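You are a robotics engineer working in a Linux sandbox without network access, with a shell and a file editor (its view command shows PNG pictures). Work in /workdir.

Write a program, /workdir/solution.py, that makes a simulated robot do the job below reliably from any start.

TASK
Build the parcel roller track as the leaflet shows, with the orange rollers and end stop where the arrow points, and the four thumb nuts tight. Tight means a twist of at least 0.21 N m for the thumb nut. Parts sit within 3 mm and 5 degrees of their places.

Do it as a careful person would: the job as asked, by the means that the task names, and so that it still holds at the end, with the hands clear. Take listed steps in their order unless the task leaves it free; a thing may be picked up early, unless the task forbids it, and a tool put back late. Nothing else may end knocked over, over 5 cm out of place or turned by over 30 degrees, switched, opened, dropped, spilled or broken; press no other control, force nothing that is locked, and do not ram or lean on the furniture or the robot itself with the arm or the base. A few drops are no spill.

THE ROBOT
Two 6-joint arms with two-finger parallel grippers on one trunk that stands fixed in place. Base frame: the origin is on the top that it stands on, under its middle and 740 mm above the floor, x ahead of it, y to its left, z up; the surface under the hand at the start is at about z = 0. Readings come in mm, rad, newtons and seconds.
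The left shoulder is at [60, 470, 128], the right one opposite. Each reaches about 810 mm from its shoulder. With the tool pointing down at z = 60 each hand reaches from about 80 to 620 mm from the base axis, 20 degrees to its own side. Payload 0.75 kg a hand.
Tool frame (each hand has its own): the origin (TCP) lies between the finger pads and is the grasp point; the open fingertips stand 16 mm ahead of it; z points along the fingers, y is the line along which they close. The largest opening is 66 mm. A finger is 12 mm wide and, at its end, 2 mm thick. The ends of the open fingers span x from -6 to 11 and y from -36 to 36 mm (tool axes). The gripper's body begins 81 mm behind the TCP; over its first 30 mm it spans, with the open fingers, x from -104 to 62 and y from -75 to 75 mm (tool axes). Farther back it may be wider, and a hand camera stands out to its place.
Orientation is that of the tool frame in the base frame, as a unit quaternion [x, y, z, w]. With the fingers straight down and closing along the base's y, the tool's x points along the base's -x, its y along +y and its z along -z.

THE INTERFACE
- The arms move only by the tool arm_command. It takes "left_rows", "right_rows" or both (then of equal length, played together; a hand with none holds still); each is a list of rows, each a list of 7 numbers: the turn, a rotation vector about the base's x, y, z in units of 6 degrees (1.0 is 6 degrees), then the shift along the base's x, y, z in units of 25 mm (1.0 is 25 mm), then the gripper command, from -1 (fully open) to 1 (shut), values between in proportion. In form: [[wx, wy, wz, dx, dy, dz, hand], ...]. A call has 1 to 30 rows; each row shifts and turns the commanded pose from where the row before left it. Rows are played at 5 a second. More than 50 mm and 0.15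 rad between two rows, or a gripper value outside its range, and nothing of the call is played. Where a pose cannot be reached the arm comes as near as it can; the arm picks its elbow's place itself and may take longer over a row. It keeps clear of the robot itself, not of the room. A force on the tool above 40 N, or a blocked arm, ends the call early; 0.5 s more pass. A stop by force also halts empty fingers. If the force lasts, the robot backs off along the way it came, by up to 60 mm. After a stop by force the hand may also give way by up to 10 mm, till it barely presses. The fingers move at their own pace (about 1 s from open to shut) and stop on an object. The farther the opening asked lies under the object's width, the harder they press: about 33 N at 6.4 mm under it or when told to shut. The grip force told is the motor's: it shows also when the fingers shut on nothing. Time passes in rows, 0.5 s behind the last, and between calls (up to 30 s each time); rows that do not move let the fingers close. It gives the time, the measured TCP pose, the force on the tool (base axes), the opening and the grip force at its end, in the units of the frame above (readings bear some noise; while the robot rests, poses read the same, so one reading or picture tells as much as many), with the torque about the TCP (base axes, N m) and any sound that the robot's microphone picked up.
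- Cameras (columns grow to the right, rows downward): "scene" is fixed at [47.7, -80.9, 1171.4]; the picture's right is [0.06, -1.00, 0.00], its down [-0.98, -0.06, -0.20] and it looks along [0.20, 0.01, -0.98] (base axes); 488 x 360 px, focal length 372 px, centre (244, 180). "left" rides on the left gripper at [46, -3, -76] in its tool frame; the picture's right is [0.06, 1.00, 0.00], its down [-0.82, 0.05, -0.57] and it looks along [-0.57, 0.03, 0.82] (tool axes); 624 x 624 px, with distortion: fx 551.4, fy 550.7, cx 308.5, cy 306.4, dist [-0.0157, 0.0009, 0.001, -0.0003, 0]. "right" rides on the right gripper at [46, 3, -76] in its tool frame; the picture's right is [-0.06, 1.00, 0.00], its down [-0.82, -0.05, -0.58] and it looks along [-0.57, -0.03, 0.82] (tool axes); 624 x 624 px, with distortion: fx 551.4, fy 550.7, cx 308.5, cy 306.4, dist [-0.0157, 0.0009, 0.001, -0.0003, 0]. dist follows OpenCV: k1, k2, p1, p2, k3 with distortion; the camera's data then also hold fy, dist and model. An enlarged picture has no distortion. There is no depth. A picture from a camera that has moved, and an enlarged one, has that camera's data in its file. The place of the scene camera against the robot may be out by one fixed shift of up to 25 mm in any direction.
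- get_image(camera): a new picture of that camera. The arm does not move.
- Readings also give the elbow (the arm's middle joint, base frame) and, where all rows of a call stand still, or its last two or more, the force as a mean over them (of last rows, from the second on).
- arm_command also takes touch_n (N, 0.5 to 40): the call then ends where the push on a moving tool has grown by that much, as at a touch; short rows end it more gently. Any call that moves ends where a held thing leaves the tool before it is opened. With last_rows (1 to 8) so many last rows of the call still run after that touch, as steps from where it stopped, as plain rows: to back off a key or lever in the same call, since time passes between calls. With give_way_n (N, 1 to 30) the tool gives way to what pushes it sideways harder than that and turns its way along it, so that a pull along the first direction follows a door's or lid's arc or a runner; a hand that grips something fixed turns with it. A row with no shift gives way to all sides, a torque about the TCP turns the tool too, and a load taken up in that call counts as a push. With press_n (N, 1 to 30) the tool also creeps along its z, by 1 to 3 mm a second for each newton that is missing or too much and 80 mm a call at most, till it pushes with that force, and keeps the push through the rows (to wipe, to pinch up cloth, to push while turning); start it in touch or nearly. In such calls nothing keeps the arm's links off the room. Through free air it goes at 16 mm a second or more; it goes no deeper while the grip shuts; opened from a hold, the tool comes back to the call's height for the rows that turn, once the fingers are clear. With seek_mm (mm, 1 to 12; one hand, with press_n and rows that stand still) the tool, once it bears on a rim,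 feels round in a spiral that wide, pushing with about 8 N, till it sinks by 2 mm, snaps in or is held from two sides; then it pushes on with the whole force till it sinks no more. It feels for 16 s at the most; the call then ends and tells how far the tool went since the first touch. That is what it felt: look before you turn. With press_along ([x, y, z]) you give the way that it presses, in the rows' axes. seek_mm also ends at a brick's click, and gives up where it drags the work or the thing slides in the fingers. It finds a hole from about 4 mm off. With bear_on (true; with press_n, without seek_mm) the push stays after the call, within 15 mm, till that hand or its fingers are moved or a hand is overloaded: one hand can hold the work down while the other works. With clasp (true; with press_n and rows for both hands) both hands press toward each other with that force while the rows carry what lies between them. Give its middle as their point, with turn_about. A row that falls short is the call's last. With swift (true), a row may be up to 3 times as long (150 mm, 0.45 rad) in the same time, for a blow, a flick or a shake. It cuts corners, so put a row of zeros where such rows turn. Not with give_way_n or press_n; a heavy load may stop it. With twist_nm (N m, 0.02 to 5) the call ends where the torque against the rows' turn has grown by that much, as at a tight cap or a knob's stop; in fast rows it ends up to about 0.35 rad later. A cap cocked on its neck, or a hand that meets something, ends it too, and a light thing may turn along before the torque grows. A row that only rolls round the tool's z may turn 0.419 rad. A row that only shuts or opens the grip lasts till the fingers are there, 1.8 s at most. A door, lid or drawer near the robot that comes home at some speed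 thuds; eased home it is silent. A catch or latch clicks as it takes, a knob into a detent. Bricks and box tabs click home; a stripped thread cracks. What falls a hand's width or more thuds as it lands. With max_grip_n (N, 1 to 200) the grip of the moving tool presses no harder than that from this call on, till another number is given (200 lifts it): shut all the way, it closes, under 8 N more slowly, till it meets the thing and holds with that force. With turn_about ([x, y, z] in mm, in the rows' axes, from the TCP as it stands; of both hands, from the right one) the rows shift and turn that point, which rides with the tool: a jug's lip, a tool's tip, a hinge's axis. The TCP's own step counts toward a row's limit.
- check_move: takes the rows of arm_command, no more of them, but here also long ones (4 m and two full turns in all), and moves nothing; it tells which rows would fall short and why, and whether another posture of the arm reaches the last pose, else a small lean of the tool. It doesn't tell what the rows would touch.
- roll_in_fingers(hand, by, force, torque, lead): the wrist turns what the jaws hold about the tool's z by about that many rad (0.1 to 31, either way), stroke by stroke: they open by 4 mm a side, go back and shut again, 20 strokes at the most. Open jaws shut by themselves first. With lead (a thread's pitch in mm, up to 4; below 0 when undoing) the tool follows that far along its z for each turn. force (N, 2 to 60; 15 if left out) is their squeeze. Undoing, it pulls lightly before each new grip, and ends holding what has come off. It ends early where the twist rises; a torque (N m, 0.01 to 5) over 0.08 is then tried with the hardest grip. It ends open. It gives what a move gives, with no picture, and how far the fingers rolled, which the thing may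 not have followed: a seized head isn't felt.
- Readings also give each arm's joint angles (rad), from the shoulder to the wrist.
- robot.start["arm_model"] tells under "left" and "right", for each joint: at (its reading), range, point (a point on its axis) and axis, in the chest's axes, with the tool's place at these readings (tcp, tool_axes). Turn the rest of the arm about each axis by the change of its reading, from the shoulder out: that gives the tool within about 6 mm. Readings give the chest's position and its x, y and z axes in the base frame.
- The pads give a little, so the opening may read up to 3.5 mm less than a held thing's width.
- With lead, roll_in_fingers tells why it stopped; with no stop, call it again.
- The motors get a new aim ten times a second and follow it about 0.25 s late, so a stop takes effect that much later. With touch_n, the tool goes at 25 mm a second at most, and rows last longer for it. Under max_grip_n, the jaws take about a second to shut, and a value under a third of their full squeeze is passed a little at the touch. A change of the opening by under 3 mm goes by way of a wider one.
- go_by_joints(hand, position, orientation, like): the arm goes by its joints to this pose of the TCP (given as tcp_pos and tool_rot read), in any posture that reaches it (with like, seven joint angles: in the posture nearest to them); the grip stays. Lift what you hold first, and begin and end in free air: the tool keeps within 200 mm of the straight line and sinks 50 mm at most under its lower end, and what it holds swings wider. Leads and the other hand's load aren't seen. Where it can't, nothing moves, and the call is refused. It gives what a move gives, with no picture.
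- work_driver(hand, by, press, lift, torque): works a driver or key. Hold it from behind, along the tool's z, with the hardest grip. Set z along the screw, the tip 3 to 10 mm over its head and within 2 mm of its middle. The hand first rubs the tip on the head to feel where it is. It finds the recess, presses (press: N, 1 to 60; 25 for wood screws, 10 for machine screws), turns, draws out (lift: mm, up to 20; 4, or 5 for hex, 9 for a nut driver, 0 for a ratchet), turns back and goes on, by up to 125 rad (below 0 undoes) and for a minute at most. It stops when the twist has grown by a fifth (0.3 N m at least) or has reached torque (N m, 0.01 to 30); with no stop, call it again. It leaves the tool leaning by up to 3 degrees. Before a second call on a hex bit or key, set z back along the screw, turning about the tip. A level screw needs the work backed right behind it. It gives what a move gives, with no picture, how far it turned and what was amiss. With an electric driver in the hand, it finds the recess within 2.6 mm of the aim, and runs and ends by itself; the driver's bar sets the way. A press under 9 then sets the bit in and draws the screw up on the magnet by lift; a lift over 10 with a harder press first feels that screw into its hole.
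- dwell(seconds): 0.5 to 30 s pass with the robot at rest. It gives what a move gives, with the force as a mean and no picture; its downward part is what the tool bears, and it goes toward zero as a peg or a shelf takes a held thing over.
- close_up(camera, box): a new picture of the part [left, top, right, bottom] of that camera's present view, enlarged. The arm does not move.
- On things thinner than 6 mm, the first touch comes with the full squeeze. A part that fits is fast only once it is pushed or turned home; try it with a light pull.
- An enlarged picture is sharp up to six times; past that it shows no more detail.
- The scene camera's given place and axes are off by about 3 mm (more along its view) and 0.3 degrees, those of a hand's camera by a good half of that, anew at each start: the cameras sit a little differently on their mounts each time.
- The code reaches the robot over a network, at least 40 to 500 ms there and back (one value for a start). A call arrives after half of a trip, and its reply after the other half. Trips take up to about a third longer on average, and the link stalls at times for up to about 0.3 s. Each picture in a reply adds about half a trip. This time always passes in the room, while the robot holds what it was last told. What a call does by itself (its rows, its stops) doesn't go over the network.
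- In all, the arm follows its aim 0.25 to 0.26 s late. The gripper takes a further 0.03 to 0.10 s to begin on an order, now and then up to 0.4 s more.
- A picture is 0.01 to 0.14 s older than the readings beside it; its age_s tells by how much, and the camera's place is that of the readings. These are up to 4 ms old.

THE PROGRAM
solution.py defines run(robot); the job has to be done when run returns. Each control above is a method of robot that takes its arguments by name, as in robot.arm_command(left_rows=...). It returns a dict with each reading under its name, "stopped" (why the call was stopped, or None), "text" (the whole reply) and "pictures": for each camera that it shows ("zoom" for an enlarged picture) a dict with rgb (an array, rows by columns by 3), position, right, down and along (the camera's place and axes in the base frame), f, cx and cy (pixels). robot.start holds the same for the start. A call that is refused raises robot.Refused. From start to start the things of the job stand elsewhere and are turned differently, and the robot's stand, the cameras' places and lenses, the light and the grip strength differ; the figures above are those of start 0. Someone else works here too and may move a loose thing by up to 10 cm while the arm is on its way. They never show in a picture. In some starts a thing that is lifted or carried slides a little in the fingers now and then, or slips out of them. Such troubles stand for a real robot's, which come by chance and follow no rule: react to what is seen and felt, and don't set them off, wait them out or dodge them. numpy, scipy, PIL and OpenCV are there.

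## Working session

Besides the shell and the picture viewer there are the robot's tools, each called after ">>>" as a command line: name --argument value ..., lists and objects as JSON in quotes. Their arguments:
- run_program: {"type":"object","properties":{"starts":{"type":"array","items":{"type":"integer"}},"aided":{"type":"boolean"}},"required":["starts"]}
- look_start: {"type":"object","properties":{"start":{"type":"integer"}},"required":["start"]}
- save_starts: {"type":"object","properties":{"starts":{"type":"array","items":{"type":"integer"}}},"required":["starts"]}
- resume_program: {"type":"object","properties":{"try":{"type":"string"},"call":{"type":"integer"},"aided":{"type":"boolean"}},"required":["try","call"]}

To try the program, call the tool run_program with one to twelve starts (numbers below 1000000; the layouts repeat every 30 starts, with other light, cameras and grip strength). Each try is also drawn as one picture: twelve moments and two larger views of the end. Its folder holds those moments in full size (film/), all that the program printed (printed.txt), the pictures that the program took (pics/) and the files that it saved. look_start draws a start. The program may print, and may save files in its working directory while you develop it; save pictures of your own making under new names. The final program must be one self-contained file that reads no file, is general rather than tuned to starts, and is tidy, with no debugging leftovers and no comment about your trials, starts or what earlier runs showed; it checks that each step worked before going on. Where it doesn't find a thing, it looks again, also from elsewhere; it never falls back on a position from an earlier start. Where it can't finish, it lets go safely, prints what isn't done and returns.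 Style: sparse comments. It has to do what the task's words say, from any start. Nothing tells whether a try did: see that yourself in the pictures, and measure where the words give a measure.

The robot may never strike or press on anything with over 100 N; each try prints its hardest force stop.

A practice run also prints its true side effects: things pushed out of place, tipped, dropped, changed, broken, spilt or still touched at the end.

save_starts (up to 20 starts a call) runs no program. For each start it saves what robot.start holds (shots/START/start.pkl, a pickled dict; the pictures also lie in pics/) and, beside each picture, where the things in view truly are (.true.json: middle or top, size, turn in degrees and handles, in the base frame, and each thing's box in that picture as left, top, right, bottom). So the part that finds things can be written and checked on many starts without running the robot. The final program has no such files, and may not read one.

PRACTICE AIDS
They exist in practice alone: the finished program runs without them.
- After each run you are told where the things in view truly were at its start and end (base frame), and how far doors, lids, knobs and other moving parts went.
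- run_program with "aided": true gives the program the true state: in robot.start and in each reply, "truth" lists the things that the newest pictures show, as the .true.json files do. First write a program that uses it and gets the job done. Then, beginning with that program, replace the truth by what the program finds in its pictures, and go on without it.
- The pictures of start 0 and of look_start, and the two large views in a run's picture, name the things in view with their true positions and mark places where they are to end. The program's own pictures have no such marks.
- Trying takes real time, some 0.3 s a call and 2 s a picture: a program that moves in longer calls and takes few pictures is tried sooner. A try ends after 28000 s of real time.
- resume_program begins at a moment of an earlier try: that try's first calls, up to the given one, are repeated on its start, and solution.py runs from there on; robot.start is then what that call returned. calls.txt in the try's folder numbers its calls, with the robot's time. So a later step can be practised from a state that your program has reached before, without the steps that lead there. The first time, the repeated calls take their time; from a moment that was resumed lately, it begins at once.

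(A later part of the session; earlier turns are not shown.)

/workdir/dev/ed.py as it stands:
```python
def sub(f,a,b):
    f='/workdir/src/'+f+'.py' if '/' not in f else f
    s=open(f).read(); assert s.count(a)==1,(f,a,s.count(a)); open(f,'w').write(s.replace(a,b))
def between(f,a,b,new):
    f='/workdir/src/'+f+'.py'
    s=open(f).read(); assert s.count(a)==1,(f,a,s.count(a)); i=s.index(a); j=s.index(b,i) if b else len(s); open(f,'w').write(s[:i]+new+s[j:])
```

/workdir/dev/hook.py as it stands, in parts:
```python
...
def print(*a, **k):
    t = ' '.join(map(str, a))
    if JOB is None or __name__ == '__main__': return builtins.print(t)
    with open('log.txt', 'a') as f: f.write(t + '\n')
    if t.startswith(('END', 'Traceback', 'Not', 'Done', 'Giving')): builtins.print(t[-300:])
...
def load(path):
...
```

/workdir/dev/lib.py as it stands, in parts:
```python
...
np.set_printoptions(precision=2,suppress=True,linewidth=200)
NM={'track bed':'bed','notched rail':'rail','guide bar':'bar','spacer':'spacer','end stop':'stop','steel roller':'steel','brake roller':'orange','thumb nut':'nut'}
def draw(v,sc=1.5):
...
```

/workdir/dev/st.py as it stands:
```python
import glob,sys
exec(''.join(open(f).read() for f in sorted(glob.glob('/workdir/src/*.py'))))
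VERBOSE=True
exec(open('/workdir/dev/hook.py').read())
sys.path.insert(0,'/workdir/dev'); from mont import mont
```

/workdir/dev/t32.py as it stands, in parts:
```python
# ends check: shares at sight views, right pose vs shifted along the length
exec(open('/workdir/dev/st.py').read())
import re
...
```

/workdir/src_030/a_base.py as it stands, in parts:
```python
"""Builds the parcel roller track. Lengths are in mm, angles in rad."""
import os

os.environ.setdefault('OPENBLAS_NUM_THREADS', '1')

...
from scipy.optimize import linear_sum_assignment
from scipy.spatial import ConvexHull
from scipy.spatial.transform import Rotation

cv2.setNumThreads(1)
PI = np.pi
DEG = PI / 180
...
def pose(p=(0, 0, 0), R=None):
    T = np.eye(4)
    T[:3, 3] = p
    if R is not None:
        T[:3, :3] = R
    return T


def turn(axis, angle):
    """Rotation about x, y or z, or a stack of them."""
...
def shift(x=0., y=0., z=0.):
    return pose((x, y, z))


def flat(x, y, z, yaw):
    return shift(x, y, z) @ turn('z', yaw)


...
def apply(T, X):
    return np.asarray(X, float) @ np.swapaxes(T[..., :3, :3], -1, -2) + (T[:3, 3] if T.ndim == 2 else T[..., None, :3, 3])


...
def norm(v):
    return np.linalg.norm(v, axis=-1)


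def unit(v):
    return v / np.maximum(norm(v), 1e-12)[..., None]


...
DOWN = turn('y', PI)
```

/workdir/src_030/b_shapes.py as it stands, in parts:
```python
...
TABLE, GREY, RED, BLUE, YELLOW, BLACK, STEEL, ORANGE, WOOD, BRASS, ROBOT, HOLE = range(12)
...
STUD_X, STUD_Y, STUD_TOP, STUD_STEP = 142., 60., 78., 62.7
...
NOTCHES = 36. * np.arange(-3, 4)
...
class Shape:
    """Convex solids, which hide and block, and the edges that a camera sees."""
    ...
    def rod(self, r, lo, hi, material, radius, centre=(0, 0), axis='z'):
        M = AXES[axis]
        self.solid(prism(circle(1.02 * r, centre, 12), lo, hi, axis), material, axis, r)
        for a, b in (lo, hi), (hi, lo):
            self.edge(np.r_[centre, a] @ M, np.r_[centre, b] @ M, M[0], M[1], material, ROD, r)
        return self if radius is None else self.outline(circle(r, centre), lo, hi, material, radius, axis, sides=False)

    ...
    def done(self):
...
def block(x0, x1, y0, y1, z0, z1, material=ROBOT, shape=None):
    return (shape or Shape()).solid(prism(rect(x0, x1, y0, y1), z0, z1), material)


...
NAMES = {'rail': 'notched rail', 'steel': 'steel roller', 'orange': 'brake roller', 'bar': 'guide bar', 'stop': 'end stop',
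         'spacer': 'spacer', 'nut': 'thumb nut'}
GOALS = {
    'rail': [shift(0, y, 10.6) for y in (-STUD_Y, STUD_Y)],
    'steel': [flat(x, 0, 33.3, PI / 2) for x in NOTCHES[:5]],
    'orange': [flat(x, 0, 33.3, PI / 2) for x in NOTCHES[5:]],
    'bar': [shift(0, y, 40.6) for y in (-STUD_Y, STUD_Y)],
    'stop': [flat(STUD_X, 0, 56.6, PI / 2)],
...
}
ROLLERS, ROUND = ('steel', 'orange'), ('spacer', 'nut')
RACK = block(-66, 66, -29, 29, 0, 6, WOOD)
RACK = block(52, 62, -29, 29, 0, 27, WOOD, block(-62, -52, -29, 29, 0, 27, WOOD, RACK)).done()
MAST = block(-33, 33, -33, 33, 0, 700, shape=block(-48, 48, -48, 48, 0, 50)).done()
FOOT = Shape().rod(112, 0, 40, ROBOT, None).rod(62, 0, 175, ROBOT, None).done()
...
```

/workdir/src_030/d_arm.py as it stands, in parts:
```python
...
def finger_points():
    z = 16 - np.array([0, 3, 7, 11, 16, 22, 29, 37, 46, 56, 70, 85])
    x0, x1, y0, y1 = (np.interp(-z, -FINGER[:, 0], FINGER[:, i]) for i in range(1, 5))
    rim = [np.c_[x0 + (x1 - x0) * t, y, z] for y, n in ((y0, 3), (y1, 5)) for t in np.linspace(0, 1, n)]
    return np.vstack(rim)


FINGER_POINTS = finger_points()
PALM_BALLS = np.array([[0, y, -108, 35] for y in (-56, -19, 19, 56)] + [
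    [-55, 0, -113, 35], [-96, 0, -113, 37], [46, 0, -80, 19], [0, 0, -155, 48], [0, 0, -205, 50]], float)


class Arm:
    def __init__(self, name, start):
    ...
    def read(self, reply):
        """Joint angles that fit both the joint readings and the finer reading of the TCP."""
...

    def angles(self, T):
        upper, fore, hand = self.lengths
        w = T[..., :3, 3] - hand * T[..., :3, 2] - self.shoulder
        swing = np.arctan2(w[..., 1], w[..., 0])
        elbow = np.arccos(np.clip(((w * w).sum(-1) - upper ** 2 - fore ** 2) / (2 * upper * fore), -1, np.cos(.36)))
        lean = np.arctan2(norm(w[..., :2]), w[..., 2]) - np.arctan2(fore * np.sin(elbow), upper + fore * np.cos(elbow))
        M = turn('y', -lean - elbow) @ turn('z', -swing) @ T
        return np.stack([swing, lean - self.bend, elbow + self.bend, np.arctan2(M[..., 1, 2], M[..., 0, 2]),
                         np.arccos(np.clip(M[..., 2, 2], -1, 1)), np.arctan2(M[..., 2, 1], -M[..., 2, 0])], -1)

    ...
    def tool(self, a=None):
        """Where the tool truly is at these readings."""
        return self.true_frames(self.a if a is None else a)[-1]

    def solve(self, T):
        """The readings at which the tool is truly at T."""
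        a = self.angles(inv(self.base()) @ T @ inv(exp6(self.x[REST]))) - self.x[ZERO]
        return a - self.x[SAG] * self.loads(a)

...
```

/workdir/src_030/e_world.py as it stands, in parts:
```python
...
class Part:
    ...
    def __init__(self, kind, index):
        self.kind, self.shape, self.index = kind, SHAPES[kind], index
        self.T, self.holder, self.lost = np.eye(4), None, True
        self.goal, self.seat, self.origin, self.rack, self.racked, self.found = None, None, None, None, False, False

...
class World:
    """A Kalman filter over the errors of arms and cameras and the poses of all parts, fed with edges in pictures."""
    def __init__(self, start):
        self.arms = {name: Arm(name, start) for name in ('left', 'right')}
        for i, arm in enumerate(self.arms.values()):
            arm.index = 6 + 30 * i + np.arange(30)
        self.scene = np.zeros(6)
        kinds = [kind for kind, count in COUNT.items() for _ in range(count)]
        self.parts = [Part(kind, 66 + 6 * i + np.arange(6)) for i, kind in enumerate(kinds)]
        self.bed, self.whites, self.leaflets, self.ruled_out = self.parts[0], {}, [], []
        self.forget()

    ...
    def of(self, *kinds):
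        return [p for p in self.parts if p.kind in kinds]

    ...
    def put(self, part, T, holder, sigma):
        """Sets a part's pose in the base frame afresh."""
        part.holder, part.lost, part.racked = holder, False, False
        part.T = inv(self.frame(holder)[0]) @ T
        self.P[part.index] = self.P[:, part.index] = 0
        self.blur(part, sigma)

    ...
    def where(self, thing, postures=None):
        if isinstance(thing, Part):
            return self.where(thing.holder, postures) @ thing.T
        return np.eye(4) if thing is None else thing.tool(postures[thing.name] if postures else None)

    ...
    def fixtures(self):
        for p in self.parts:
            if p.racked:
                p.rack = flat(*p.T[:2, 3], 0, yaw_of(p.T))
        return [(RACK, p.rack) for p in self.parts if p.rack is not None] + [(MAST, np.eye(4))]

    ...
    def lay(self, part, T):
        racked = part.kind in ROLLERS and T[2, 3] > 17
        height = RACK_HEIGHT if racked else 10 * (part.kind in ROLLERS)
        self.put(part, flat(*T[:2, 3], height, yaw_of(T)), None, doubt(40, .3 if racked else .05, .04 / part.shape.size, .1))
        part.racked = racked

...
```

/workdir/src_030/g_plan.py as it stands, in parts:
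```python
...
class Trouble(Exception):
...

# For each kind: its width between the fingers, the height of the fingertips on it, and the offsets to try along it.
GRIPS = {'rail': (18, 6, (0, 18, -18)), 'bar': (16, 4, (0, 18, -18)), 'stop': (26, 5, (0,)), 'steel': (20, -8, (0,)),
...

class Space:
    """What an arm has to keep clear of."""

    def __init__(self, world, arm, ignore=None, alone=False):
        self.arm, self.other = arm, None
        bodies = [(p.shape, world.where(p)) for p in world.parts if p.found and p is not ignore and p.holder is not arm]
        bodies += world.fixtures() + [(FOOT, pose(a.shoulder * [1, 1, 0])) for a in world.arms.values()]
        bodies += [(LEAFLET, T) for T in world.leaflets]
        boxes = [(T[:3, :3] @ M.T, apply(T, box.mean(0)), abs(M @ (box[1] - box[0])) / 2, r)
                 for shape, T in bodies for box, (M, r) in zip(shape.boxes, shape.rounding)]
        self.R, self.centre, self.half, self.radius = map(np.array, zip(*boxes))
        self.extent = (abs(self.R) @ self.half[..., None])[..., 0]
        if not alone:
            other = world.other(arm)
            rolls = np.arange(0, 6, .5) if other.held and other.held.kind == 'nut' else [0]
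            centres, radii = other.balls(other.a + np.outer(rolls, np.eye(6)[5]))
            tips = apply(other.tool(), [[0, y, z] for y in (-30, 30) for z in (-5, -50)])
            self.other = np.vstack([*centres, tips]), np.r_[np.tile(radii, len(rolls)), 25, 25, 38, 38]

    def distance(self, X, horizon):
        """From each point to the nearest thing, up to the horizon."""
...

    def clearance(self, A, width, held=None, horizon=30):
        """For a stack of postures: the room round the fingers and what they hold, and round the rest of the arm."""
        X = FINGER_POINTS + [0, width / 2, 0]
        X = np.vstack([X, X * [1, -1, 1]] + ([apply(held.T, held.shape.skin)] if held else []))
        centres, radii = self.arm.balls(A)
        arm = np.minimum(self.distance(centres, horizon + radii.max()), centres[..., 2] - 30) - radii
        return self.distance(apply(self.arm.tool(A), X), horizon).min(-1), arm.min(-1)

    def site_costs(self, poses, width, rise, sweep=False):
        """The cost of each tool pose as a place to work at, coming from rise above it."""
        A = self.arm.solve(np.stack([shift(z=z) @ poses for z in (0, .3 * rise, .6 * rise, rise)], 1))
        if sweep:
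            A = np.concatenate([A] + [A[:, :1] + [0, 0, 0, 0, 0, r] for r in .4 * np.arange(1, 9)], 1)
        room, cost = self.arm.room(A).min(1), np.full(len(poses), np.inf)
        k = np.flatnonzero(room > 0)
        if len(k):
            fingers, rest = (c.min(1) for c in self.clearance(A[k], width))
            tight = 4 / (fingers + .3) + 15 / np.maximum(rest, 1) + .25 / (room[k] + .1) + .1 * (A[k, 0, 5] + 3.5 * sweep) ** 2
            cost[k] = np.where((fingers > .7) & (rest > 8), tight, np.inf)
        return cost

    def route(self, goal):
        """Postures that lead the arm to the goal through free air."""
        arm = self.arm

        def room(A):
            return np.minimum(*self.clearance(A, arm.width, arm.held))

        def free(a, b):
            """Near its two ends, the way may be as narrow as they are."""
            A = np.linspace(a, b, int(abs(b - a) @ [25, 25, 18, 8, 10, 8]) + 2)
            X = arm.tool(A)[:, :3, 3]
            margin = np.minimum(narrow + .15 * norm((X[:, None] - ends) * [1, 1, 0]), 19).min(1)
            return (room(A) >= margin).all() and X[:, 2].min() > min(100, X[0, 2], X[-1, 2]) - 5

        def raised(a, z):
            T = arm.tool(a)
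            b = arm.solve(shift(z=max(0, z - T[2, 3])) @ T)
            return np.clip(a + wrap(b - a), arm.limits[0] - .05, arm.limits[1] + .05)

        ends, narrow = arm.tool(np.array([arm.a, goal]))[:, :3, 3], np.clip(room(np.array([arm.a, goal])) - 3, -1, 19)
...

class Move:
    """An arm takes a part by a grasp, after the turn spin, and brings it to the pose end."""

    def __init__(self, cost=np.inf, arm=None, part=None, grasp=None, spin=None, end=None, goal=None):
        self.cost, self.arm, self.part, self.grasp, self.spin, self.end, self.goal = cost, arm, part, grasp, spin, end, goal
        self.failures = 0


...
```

View /workdir/runs/030_start14/film.png

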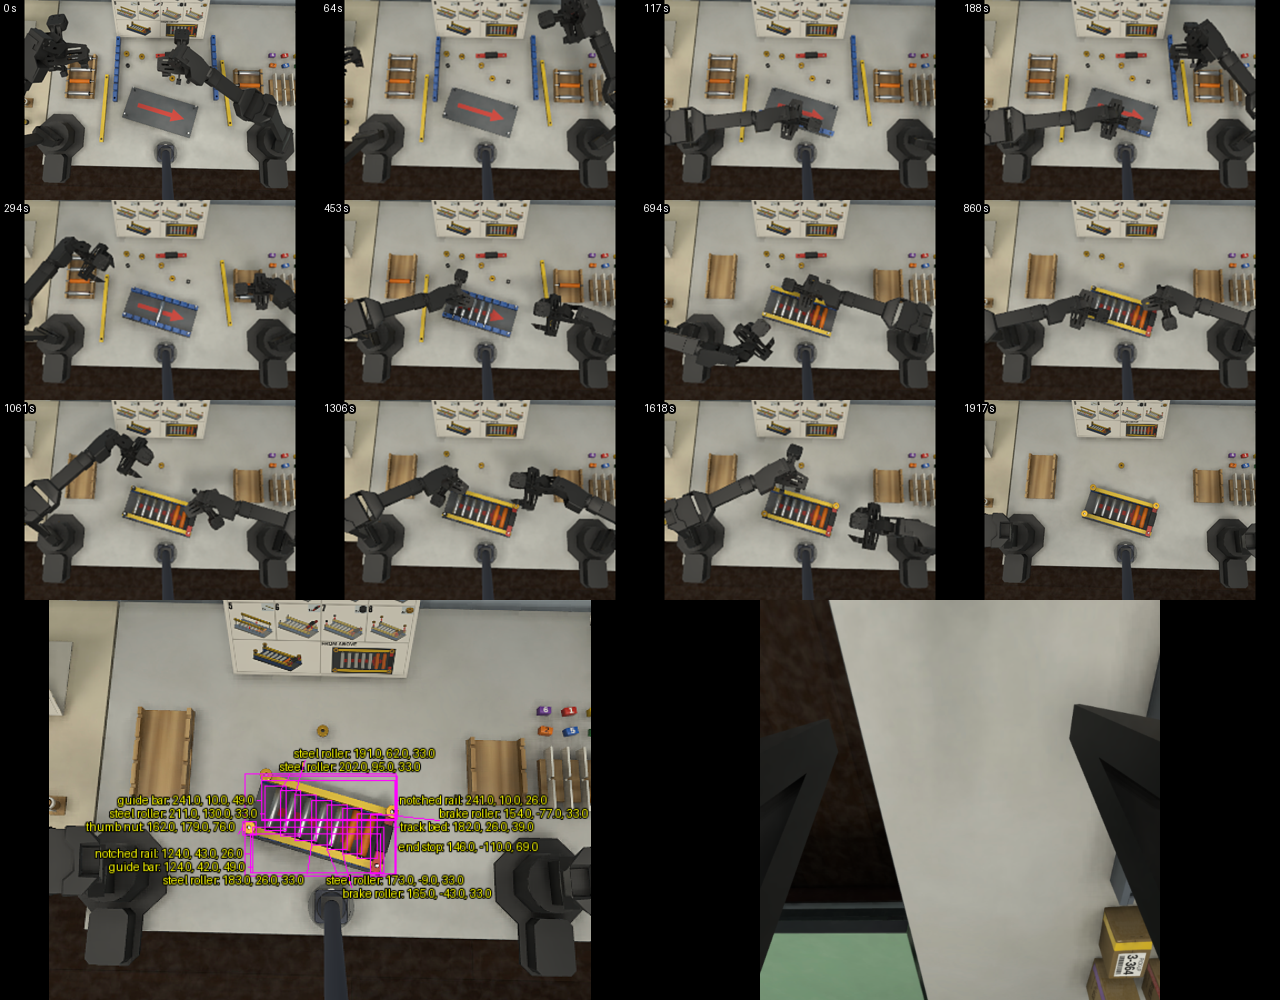

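```bash
cd /workdir; cat > /tmp/e1.py <<'EOF'
exec(open('/workdir/dev/ed.py').read())
sub('a_base', "import os\n", "import os\nfrom collections import namedtuple\n")
sub('a_base', "from scipy.spatial import ConvexHull\n", "from scipy.spatial import ConvexHull\nfrom scipy.spatial.distance import cdist\n")
sub('b_shapes', "MAST = block(-33, 33, -33, 33, 0, 700, shape=block(-48, 48, -48, 48, 0, 50)).done()",
    "MAST = Shape().rod(50, 0, 55, ROBOT, None).rod(37, 0, 105, ROBOT, None).rod(19, 0, 700, ROBOT, None).done()")
sub('b_shapes', "ROLLERS, ROUND = ('steel', 'orange'), ('spacer', 'nut')",
    "ROLLERS, ROUND = ('steel', 'orange'), ('spacer', 'nut')\nBEAMS = {'rail': BLUE, 'bar': YELLOW, 'stop': RED}")
sub('d_arm', """    rim = [np.c_[x0 + (x1 - x0) * t, y, z] for y, n in ((y0, 3), (y1, 5)) for t in np.linspace(0, 1, n)]
    return np.vstack(rim)
""", """    return np.vstack([np.c_[x0 + (x1 - x0) * t, side * y, z]
                      for side in (-1, 1) for y, n in ((y0, 3), (y1, 5)) for t in np.linspace(0, 1, n)])
""")
sub('d_arm', "FINGER_POINTS = finger_points()\n", "FINGER_POINTS = finger_points()\nSPREAD = np.repeat([[0, -.5, 0], [0, .5, 0]], len(FINGER_POINTS) // 2, 0)\n")
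sub('d_arm', """[0, 0, -155, 48], [0, 0, -205, 50]], float)
""", """[0, 0, -155, 48], [0, 0, -205, 50]], float)
HAND_BALLS = np.vstack([PALM_BALLS] + [[1, side * y, z, r] for side in (-1, 1)
                                       for y, z, r in ((19, 8, 12), (24, -14, 20), (32, -40, 28), (34, -64, 30))])
""")
sub('d_arm', """    def angles(self, T):
        upper, fore, hand = self.lengths
        w = T[..., :3, 3] - hand * T[..., :3, 2] - self.shoulder
""", """    def wrist(self, T):
        return T[..., :3, 3] - self.lengths[2] * T[..., :3, 2]

    def within_reach(self, T):
        \"\"\"T, drawn towards the shoulder if it would stretch the arm too far.\"\"\"
        w = self.wrist(T) - self.shoulder
        reach = max(.955 * sum(self.lengths[:2]), norm(self.wrist(self.tool()) - self.shoulder))
        return pose(unit(w) * min(0, reach - norm(w))) @ T

    def angles(self, T):
        upper, fore, _ = self.lengths
        w = self.wrist(T) - self.shoulder
""")
sub('e_world', "self.goal, self.seat, self.origin, self.rack, self.racked, self.found = None, None, None, None, False, False",
    "self.goal = self.seat = self.rack = None\n        self.racked = self.found = self.fallen = False")
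sub('e_world', "        self.bed, self.whites, self.leaflets, self.ruled_out = self.parts[0], {}, [], []\n",
    "        self.bed, self.whites = self.parts[0], {}\n        self.leaflets, self.ruled_out, self.shunned = [], [], []\n")

between('g_plan', "# For each kind: its width between", "class Space:", '''# For each kind, the sections to hold it by: width, bottom, top, the fingertips' height over the bottom, offsets along it.
SECTIONS = {'rail': [(18, 0, 30, 6, (0, 18, -18, 54, -54, 90, -90))], 'bar': [(16, 0, 16, 4, (0, 18, -18, 54, -54, 90, -90))],
            'stop': [(26, 0, 24, 5, (0, 12, -12)), (18, 0, 12, 3, (48, -48))], 'steel': [(20, -10, 10, 2, (0,))],
            'orange': [(20, -10, 10, 2, (0,))], 'spacer': [(19, 0, 12, 2.5, (0,))], 'nut': [(27, 0, 15, 3, (0,))]}
PICK_GAP, PLACE_GAP, LIFT, HOVER = 12., 6., 65., 22.
# The way of a hand that takes a part: how far back along the fingers, and how far up.
TAKING = np.array([[0, 0], [20, 0], [40, 0], [LIFT, 0], [0, 35]])
DEAR, HOPELESS = 22., 300.

# The tool's pose in a part's frame, the width between the fingers, and how far back they are clear of the part.
Grasp = namedtuple('Grasp', 'index T width depth cost')
# An arm takes a part, turned by spin, and brings it to the pose end: in a goal, on the table, or for the move after.
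Move = namedtuple('Move', 'cost arm grasp end goal after spin part', defaults=[None] * 5)


def entry_height(kind):
    """How high a part is when it first meets the studs or the rails."""
    return 49. if kind in ROLLERS else STUD_TOP


def grasps(kind):
    found, pad = [], DOWN @ shift(0 if kind == 'nut' else -2, 0, -12)
    for across, low, high, tips, offsets in SECTIONS[kind]:
        for face in range(4 if kind in BEAMS else 1):
            width, height = (high - low, across) if face % 2 else (across, high - low)
            for x in offsets:
                for p in DEG * np.array([0, 10, -10, 20, -20, 30, -30, 40, -40]):
                    if abs(x) > 40 and x * p < 0 or kind == 'rail' and face % 2 and x in NOTCHES:
                        continue
                    T = shift(x, 0, (low + high) / 2) @ turn('x', face * PI / 2) @ shift(z=tips + 4 + 6 * abs(np.sin(p)) - height / 2)
                    found.append(Grasp(len(found), T @ turn('y', p) @ pad, width, (height - tips + 8) / np.cos(p),
                                       (p / DEG / 15) ** 2 + abs(x) / 6))
    return found


def symmetries(kind):
    """Turns that leave a part the same, with their costs."""
    yaws = np.arange(0, 360, {'spacer': 15, 'nut': 30}.get(kind, 180)) * DEG
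    rolls = (0, 10, -10, 17, -17, 25, -25) if kind in ROLLERS else (0,)
    return np.array([turn('z', y) @ turn('x', r * DEG) for y in yaws for r in rolls]), np.tile(np.square(rolls) / 150, len(yaws))


''')
sub('g_plan', "        self.arm, self.other = arm, None\n", "        self.arm, self.other, self.shunned = arm, None, world.shunned\n")
between('g_plan', "    def clearance(self", "    def route(self", '''    def clearance(self, A, width, held=None, horizon=30):
        """For a stack of postures: the room round the fingers and what they hold, and round the rest of the arm."""
        T = self.arm.tool(A)
        X = apply(T, FINGER_POINTS + np.multiply.outer(width, SPREAD))
        hand = np.minimum(self.distance(X, horizon), 3 * X[..., 2]).min(-1)
        if held:
            X = apply(T @ held.T, held.shape.skin)
            hand = np.minimum(hand, np.minimum(self.distance(X, horizon), X[..., 2]).min(-1))
        centres, radii = self.arm.balls(A)
        return hand, (np.minimum(self.distance(centres, horizon + radii.max()), centres[..., 2] - 30) - radii).min(-1)

    def strain(self, poses, way):
        """The postures along the way to each tool pose, and a cost for joints near their limits and for earlier trouble there."""
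        A = self.arm.solve(np.stack([shift(z=up) @ poses @ shift(z=-back) for back, up in way], 1))
        room = self.arm.room(A).min(1)
        cost = np.where(room > 0, .6 / (abs(room) + .08), np.inf)
        for T in self.shunned:
            cost += 5 * (norm(poses[:, :3, 3] - T[:3, 3]) < 30) * ((poses * T)[:, :3, :3].sum((1, 2)) > 2.8)
        return A, cost

    def site_costs(self, poses, widths, way, sweep=False):
        """The cost of each tool pose as a place to work at; with sweep, the hand has to turn half round there."""
        cost = np.full(poses.shape[:-2], np.inf)
        k = poses[..., 2, 2] < (-.99 if sweep else -.6)
        A, cost[k] = self.strain(poses[k], way)
        A, k = A[cost[k] < np.inf], cost < np.inf
        if sweep:
            A = np.concatenate([A] + [A[:, :1] + [0, 0, 0, 0, 0, r] for r in .4 * np.arange(1, 9)], 1)
            cost[k] += np.where(self.arm.room(A[:, -1]) > 0, 0, np.inf)
        if len(A):
            fingers, rest = (c.min(1) for c in self.clearance(A, np.broadcast_to(widths, k.shape)[k][:, None]))
            tight = 4 / (abs(fingers) + .3) + 15 / np.maximum(rest, 1) + .1 * (A[:, 0, 5] + 3.5 * sweep) ** 2
            cost[k] += np.where((fingers > .7) & (rest > 8), tight, np.inf)
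        return cost

    def meeting_costs(self, poses):
        """The cost of each tool pose as a place to meet the other hand; the wrist has to stay on its own side."""
        cost = np.full(poses.shape[:-2], np.inf)
        k = (poses[..., 2, 2] < .05) & (self.arm.wrist(poses)[..., 1] * self.arm.side > 90)
        cost[k] = self.strain(poses[k], TAKING[[0, 3]])[1] + 6 * (1 + poses[k][:, 2, 2]) ** 2
        return cost

''')
between('g_plan', "class Move:", None, '''def cheapest(*ways):
    return [min(moves, key=lambda m: m.cost) for moves in zip(*ways)]


class Planner:
    """Plans for one kind of part. Ways are lists with the best move for each arm and grasp."""

    def __init__(self, world, kind):
        self.world, self.kind, self.arms, self.grasps = world, kind, list(world.arms.values()), grasps(kind)
        self.holds = [(arm, g) for arm in self.arms for g in self.grasps]
        self.spins, self.spin_costs = symmetries(kind)
        self.poses = self.spins @ np.array([[g.T] for g in self.grasps])

    def site(self, T, part, gap=PICK_GAP, way=TAKING, sweep=False):
        """For each arm and grasp, the least cost of working on a part at T, and the turn of the part that gives it."""
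        widths = [[g.width + gap] for g in self.grasps]
        cost = np.vstack([Space(self.world, arm, part, alone=True).site_costs(T @ self.poses, widths, way, sweep)
                          for arm in self.arms]) + self.spin_costs
        return cost.min(1), self.spins[cost.argmin(1)]

    def taking(self, site, ways):
        cost = site[0] + [m.cost for m in ways]
        k = cost.argmin()
        return ways[k]._replace(cost=cost[k], spin=site[1][k])

    def direct(self, goal, part=None):
        way = np.outer([0, .3, .6, 1], [0, entry_height(self.kind) + HOVER - goal[2, 3]])
        site = self.site(self.world.where(self.world.bed) @ goal, part, PLACE_GAP, way, self.kind == 'nut')
        return [Move(c + g.cost, arm, g, goal @ s, goal) for (arm, g), c, s in zip(self.holds, *site)]

    def free_spots(self, part):
        """Some poses on the table with room round them, first those that both arms reach."""
        yaws = [0] if self.kind in ROUND else DEG * np.arange(0, 180, 15)
        spots = np.array([flat(x, y, 10 * (self.kind in ROLLERS), yaw)
                          for x in range(110, 520, 15) for y in range(-300, 340, 15) for yaw in yaws])
        X = apply(spots, part.shape.skin[::len(part.shape.skin) // 40 + 1])
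        room = np.minimum(Space(self.world, self.arms[0], part, alone=True).distance(X, 40), X[..., 0] - 20).min(1)
        reach = np.max([norm(spots[:, :2, 3] - arm.shoulder[:2]) for arm in self.arms], 0)
        rank = np.where(room > 12, np.maximum(reach, 545) - 2.5 * room, np.inf)
        for _ in range(16):
            k = rank.argmin()
            if rank[k] < np.inf:
                yield spots[k], room[k]
            rank[norm(X - X[k]).max(1) < 45 + .3 * part.shape.size] = np.inf

    def by_table(self, part, ways):
        """Ways that lay the part down, for it to be taken anew."""
        best = [Move(np.inf, arm, g) for arm, g in self.holds]
        for spot, room in self.free_spots(part):
            site = self.site(spot, part)
            onward = min(self.taking(site, ways).cost, HOPELESS) + 3 + 60 / room
            best = cheapest(best, [Move(c + .3 * g.cost + onward, arm, g, spot @ s) for (arm, g), c, s in zip(self.holds, *site)])
        return best

    def by_hand(self, part, ways):
        """Ways that pass the part to the other hand, which so gets at another of its sides."""
        n, m = self.poses.shape[:2]
        balls, radii = apply(self.poses, HAND_BALLS[:, :3]), HAND_BALLS[:, 3]
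        gaps = np.array([(cdist(balls.reshape(-1, 3), own).reshape(n * m, -1, len(own)) - radii - radii[:, None]).min((1, 2))
                         for own in balls[:, 0]])
        crowding = np.where(gaps > 10, 80 / np.maximum(gaps, 1), np.inf)
        turns = PI / 4 * np.arange(8)
        meetings = np.array([flat(x, 0, 170, yaw) @ turn('x', roll) for x in (250, 320) for yaw in turns for roll in turns])
        costs = [Space(self.world, arm, part, alone=True).meeting_costs(meetings[:, None, None] @ self.poses) for arm in self.arms]
        best = []
        for giver, giving, taking, onward in zip(self.arms, costs, costs[::-1], (ways[n:], ways[:n])):
            taking = (taking + [[move.cost] for move in onward]).reshape(len(meetings), -1)
            for g in self.grasps:
                cost = giving[:, g.index, :1] + taking + crowding[g.index]
                k, i, s = np.unravel_index(cost.argmin(), (len(meetings), n, m))
                best.append(Move(cost.min() + .3 * g.cost + 20, giver, g, meetings[k], None, onward[i]._replace(spin=self.spins[s])))
        return best

    def detours(self, part, direct):
        by_table = ways = self.by_table(part, direct)
        for _ in range(2 * (self.kind in BEAMS)):
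            ways = cheapest(by_table, self.by_hand(part, cheapest(direct, ways)))
        return ways

    def next_move(self, goals):
        """Shares the loose parts out among the goals, and gives the hardest of those moves. Fallen parts go first."""
        parts = [p for p in self.world.of(self.kind) if p.goal is None and not p.lost]
        parts = [p for p in parts if p.fallen] or parts
        sites = [self.site(self.world.where(p), p) for p in parts]
        ways = [self.direct(goal, parts[0] if parts[0].fallen else None) for goal in goals]
        cost = np.minimum([[self.taking(site, w).cost for w in ways] for site in sites], 100)
        for i, j in sorted(zip(*linear_sum_assignment(cost)), key=lambda ij: (cost[ij] > DEAR, -cost[ij])):
            move = self.taking(sites[i], cheapest(ways[j], self.detours(parts[i], ways[j])) if cost[i, j] > DEAR else ways[j])
            if move.cost < HOPELESS:
                return move._replace(part=parts[i])
        raise Trouble('no arm can bring a %s to its place' % NAMES[self.kind])

    def instead(self, move, goals):
        """For a part in the hand, a move that leads to a fresh grasp. With no goals, it only lays the part down."""
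        ways = cheapest([Move(np.inf, arm, g) for arm, g in self.holds], *[self.direct(goal) for goal in goals])
        ways = self.detours(move.part, ways) if goals else self.by_table(move.part, ways)
        other = ways[self.arms.index(move.arm) * len(self.grasps) + move.grasp.index]
        return other._replace(part=move.part) if other.cost < np.inf else None
''')
EOF
python3 /tmp/e1.py; cat dev/lib.py | head -20
cat > dev/t6.py <<'EOF'
exec(open('/workdir/dev/st.py').read())
import json
NM={v:k for k,v in NAMES.items()}; NM['track bed']='bed'
def truth_world(n):
    S=pickle.load(open('shots/%d/start.pkl'%n,'rb')); W=World(S); tr=[]
    for c in('scene','left','right'):
        J=json.load(open('shots/%d/pics/000_%s.true.json'%(n,c))); J=J if isinstance(J,list) else J['things']
        for t in J:
            if not any(t['name']==q['name'] and t['centre']==q['centre'] for q in tr): tr.append(t)
    for t in tr:
        k=NM[t['name']]; p=[p for p in W.of(k) if p.lost][0]
        W.lay(p,flat(*t['centre'][:2],t['centre'][2],(t['yaw']+90*(k in ROLLERS+('stop',)))*DEG)); p.found=True
    W.fixtures(); r=min(W.of('steel','orange'),key=lambda p:p.lost); mid=r.T[1,3]-390*np.sign(r.T[1,3]); x=min(p.T[0,3] for p in W.of('steel','orange') if not p.lost)
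    foot=487 if any(abs(p.T[0,3]-v)<3 for p in W.of('steel','orange') if not p.lost for v in (207,)) or min(p.T[0,3] for p in W.of('orange') if not p.lost or True) in range(260,270) else 537
    W.leaflets=[shift(foot,mid+y)@turn('y',.58) for y in(-790,0,790)]; W.back=foot
    return W
tilt=lambda T: np.arccos(-T[2,2])/DEG
def tell(m):
    s='%s x%d t%.0f'%(m.arm.name[0],m.grasp.T[0,3],tilt(m.end@m.grasp.T))
    return s+(' goal' if m.goal is not None else ' hand(%d) > '%m.end[0,3]+tell(m.after) if m.after else ' table(%d,%d)'%tuple(m.end[:2,3]))
if __name__=='__main__' and len(sys.argv)>1:
  for n in eval(sys.argv[1]):
    W=truth_world(n); out=[]; t=time.time(); W.fixtures()
    for kind,goals in GOALS.items():
        goals=list(goals)
        while goals and any(p.goal is None and not p.lost for p in W.of(kind)):
            try: m=Planner(W,kind).next_move(goals)
            except Trouble as e: out.append('FAIL-'+kind); break
            if m.goal is None or m.cost>12: out.append('%s %.0f[%s]'%(kind[:3],m.cost,tell(m)))
            while m.after: m=m.after._replace(part=m.part)
            if m.goal is None: W.lay(m.part,m.end)
            else:
                W.put(m.part,W.bed.T@m.end,W.bed,np.zeros(6)); m.part.goal=m.goal; goals=[g for g in goals if g is not m.goal]
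    print(n,'%.0fs'%(time.time()-t),'bed %d,%d'%tuple(W.bed.T[:2,3]),'back %d'%W.back,' '.join(out),flush=True)
EOF
(python3 dev/t6.py "range(0,30,2)" > /tmp/a.txt 2>&1 &  python3 dev/t6.py "range(1,30,2)" > /tmp/b.txt 2>&1; wait); sort -n /tmp/a.txt /tmp/b.txt
```

```text
import glob,pickle,time,sys
exec(''.join(open(f).read() for f in sorted(glob.glob('/workdir/src/*.py'))))
sys.path.insert(0,'/workdir/dev'); from mont import mont
np.set_printoptions(precision=2,suppress=True,linewidth=200)
NM={'track bed':'bed','notched rail':'rail','guide bar':'bar','spacer':'spacer','end stop':'stop','steel roller':'steel','brake roller':'orange','thumb nut':'nut'}
def draw(v,sc=1.5):
    im=cv2.resize(v.rgb[:,:,::-1],None,fx=sc,fy=sc,interpolation=cv2.INTER_CUBIC)
    if hasattr(v,'fit'):
        S,U,r,fit=v.fit
        for u,a,b in zip(U,r,fit): cv2.circle(im,tuple(np.round(((u+.5)*sc-.5)*16).astype(int)),16,(0,0,255) if b==0 else (0,255,0) if abs(a)<1 else (255,0,255),-1,cv2.LINE_AA,4)
    return im
0 24s bed 218,5 back 537 
1 23s bed 204,79 back 487 
2 20s bed 194,13 back 537 
3 21s bed 224,5 back 537 sto 13[l x-16 t30 goal]
4 46s bed 232,25 back 537 spa 13[r x0 t10 table(110,0)]
5 21s bed 288,44 back 537 
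6 30s bed 293,2 back 537 nut 13[l x-2 t10 table(155,-30)]
7 20s bed 309,37 back 537 
8 31s bed 251,60 back 487 nut 13[r x-4 t20 table(110,120)]
9 31s bed 300,14 back 537 nut 15[l x-4 t20 table(155,-90)]
10 22s bed 177,0 back 537 
11 19s bed 295,-4 back 537 
12 47s bed 289,92 back 537 spa 12[r x0 t10 table(155,30)]
13 23s bed 296,33 back 537 
14 22s bed 183,26 back 537 
15 23s bed 243,81 back 487 
16 25s bed 153,37 back 537 
17 20s bed 205,1 back 537 sto 20[r x-52 t30 goal]
18 73s bed 270,43 back 537 spa 13[r x0 t10 table(155,30)] spa 13[r x1 t0 table(155,30)]
19 27s bed 288,132 back 537 nut 14[l x4 t20 table(155,150)]
20 18s bed 287,64 back 537 sto 18[r x-52 t30 goal]
21 19s bed 247,10 back 537 
22 33s bed 184,13 back 537 sto 12[r x0 t10 table(320,0)]
23 25s bed 191,41 back 537 
24 19s bed 188,32 back 537 
25 38s bed 301,10 back 537 nut 12[l x-2 t10 table(155,30)]
26 40s bed 264,43 back 487 sto 18[r x-52 t30 goal] spa 13[r x1 t0 table(110,-60)]
27 25s bed 217,10 back 537 sto 12[r x-4 t30 goal]
28 21s bed 186,-28 back 537 
29 21s bed 229,86 back 487 
```

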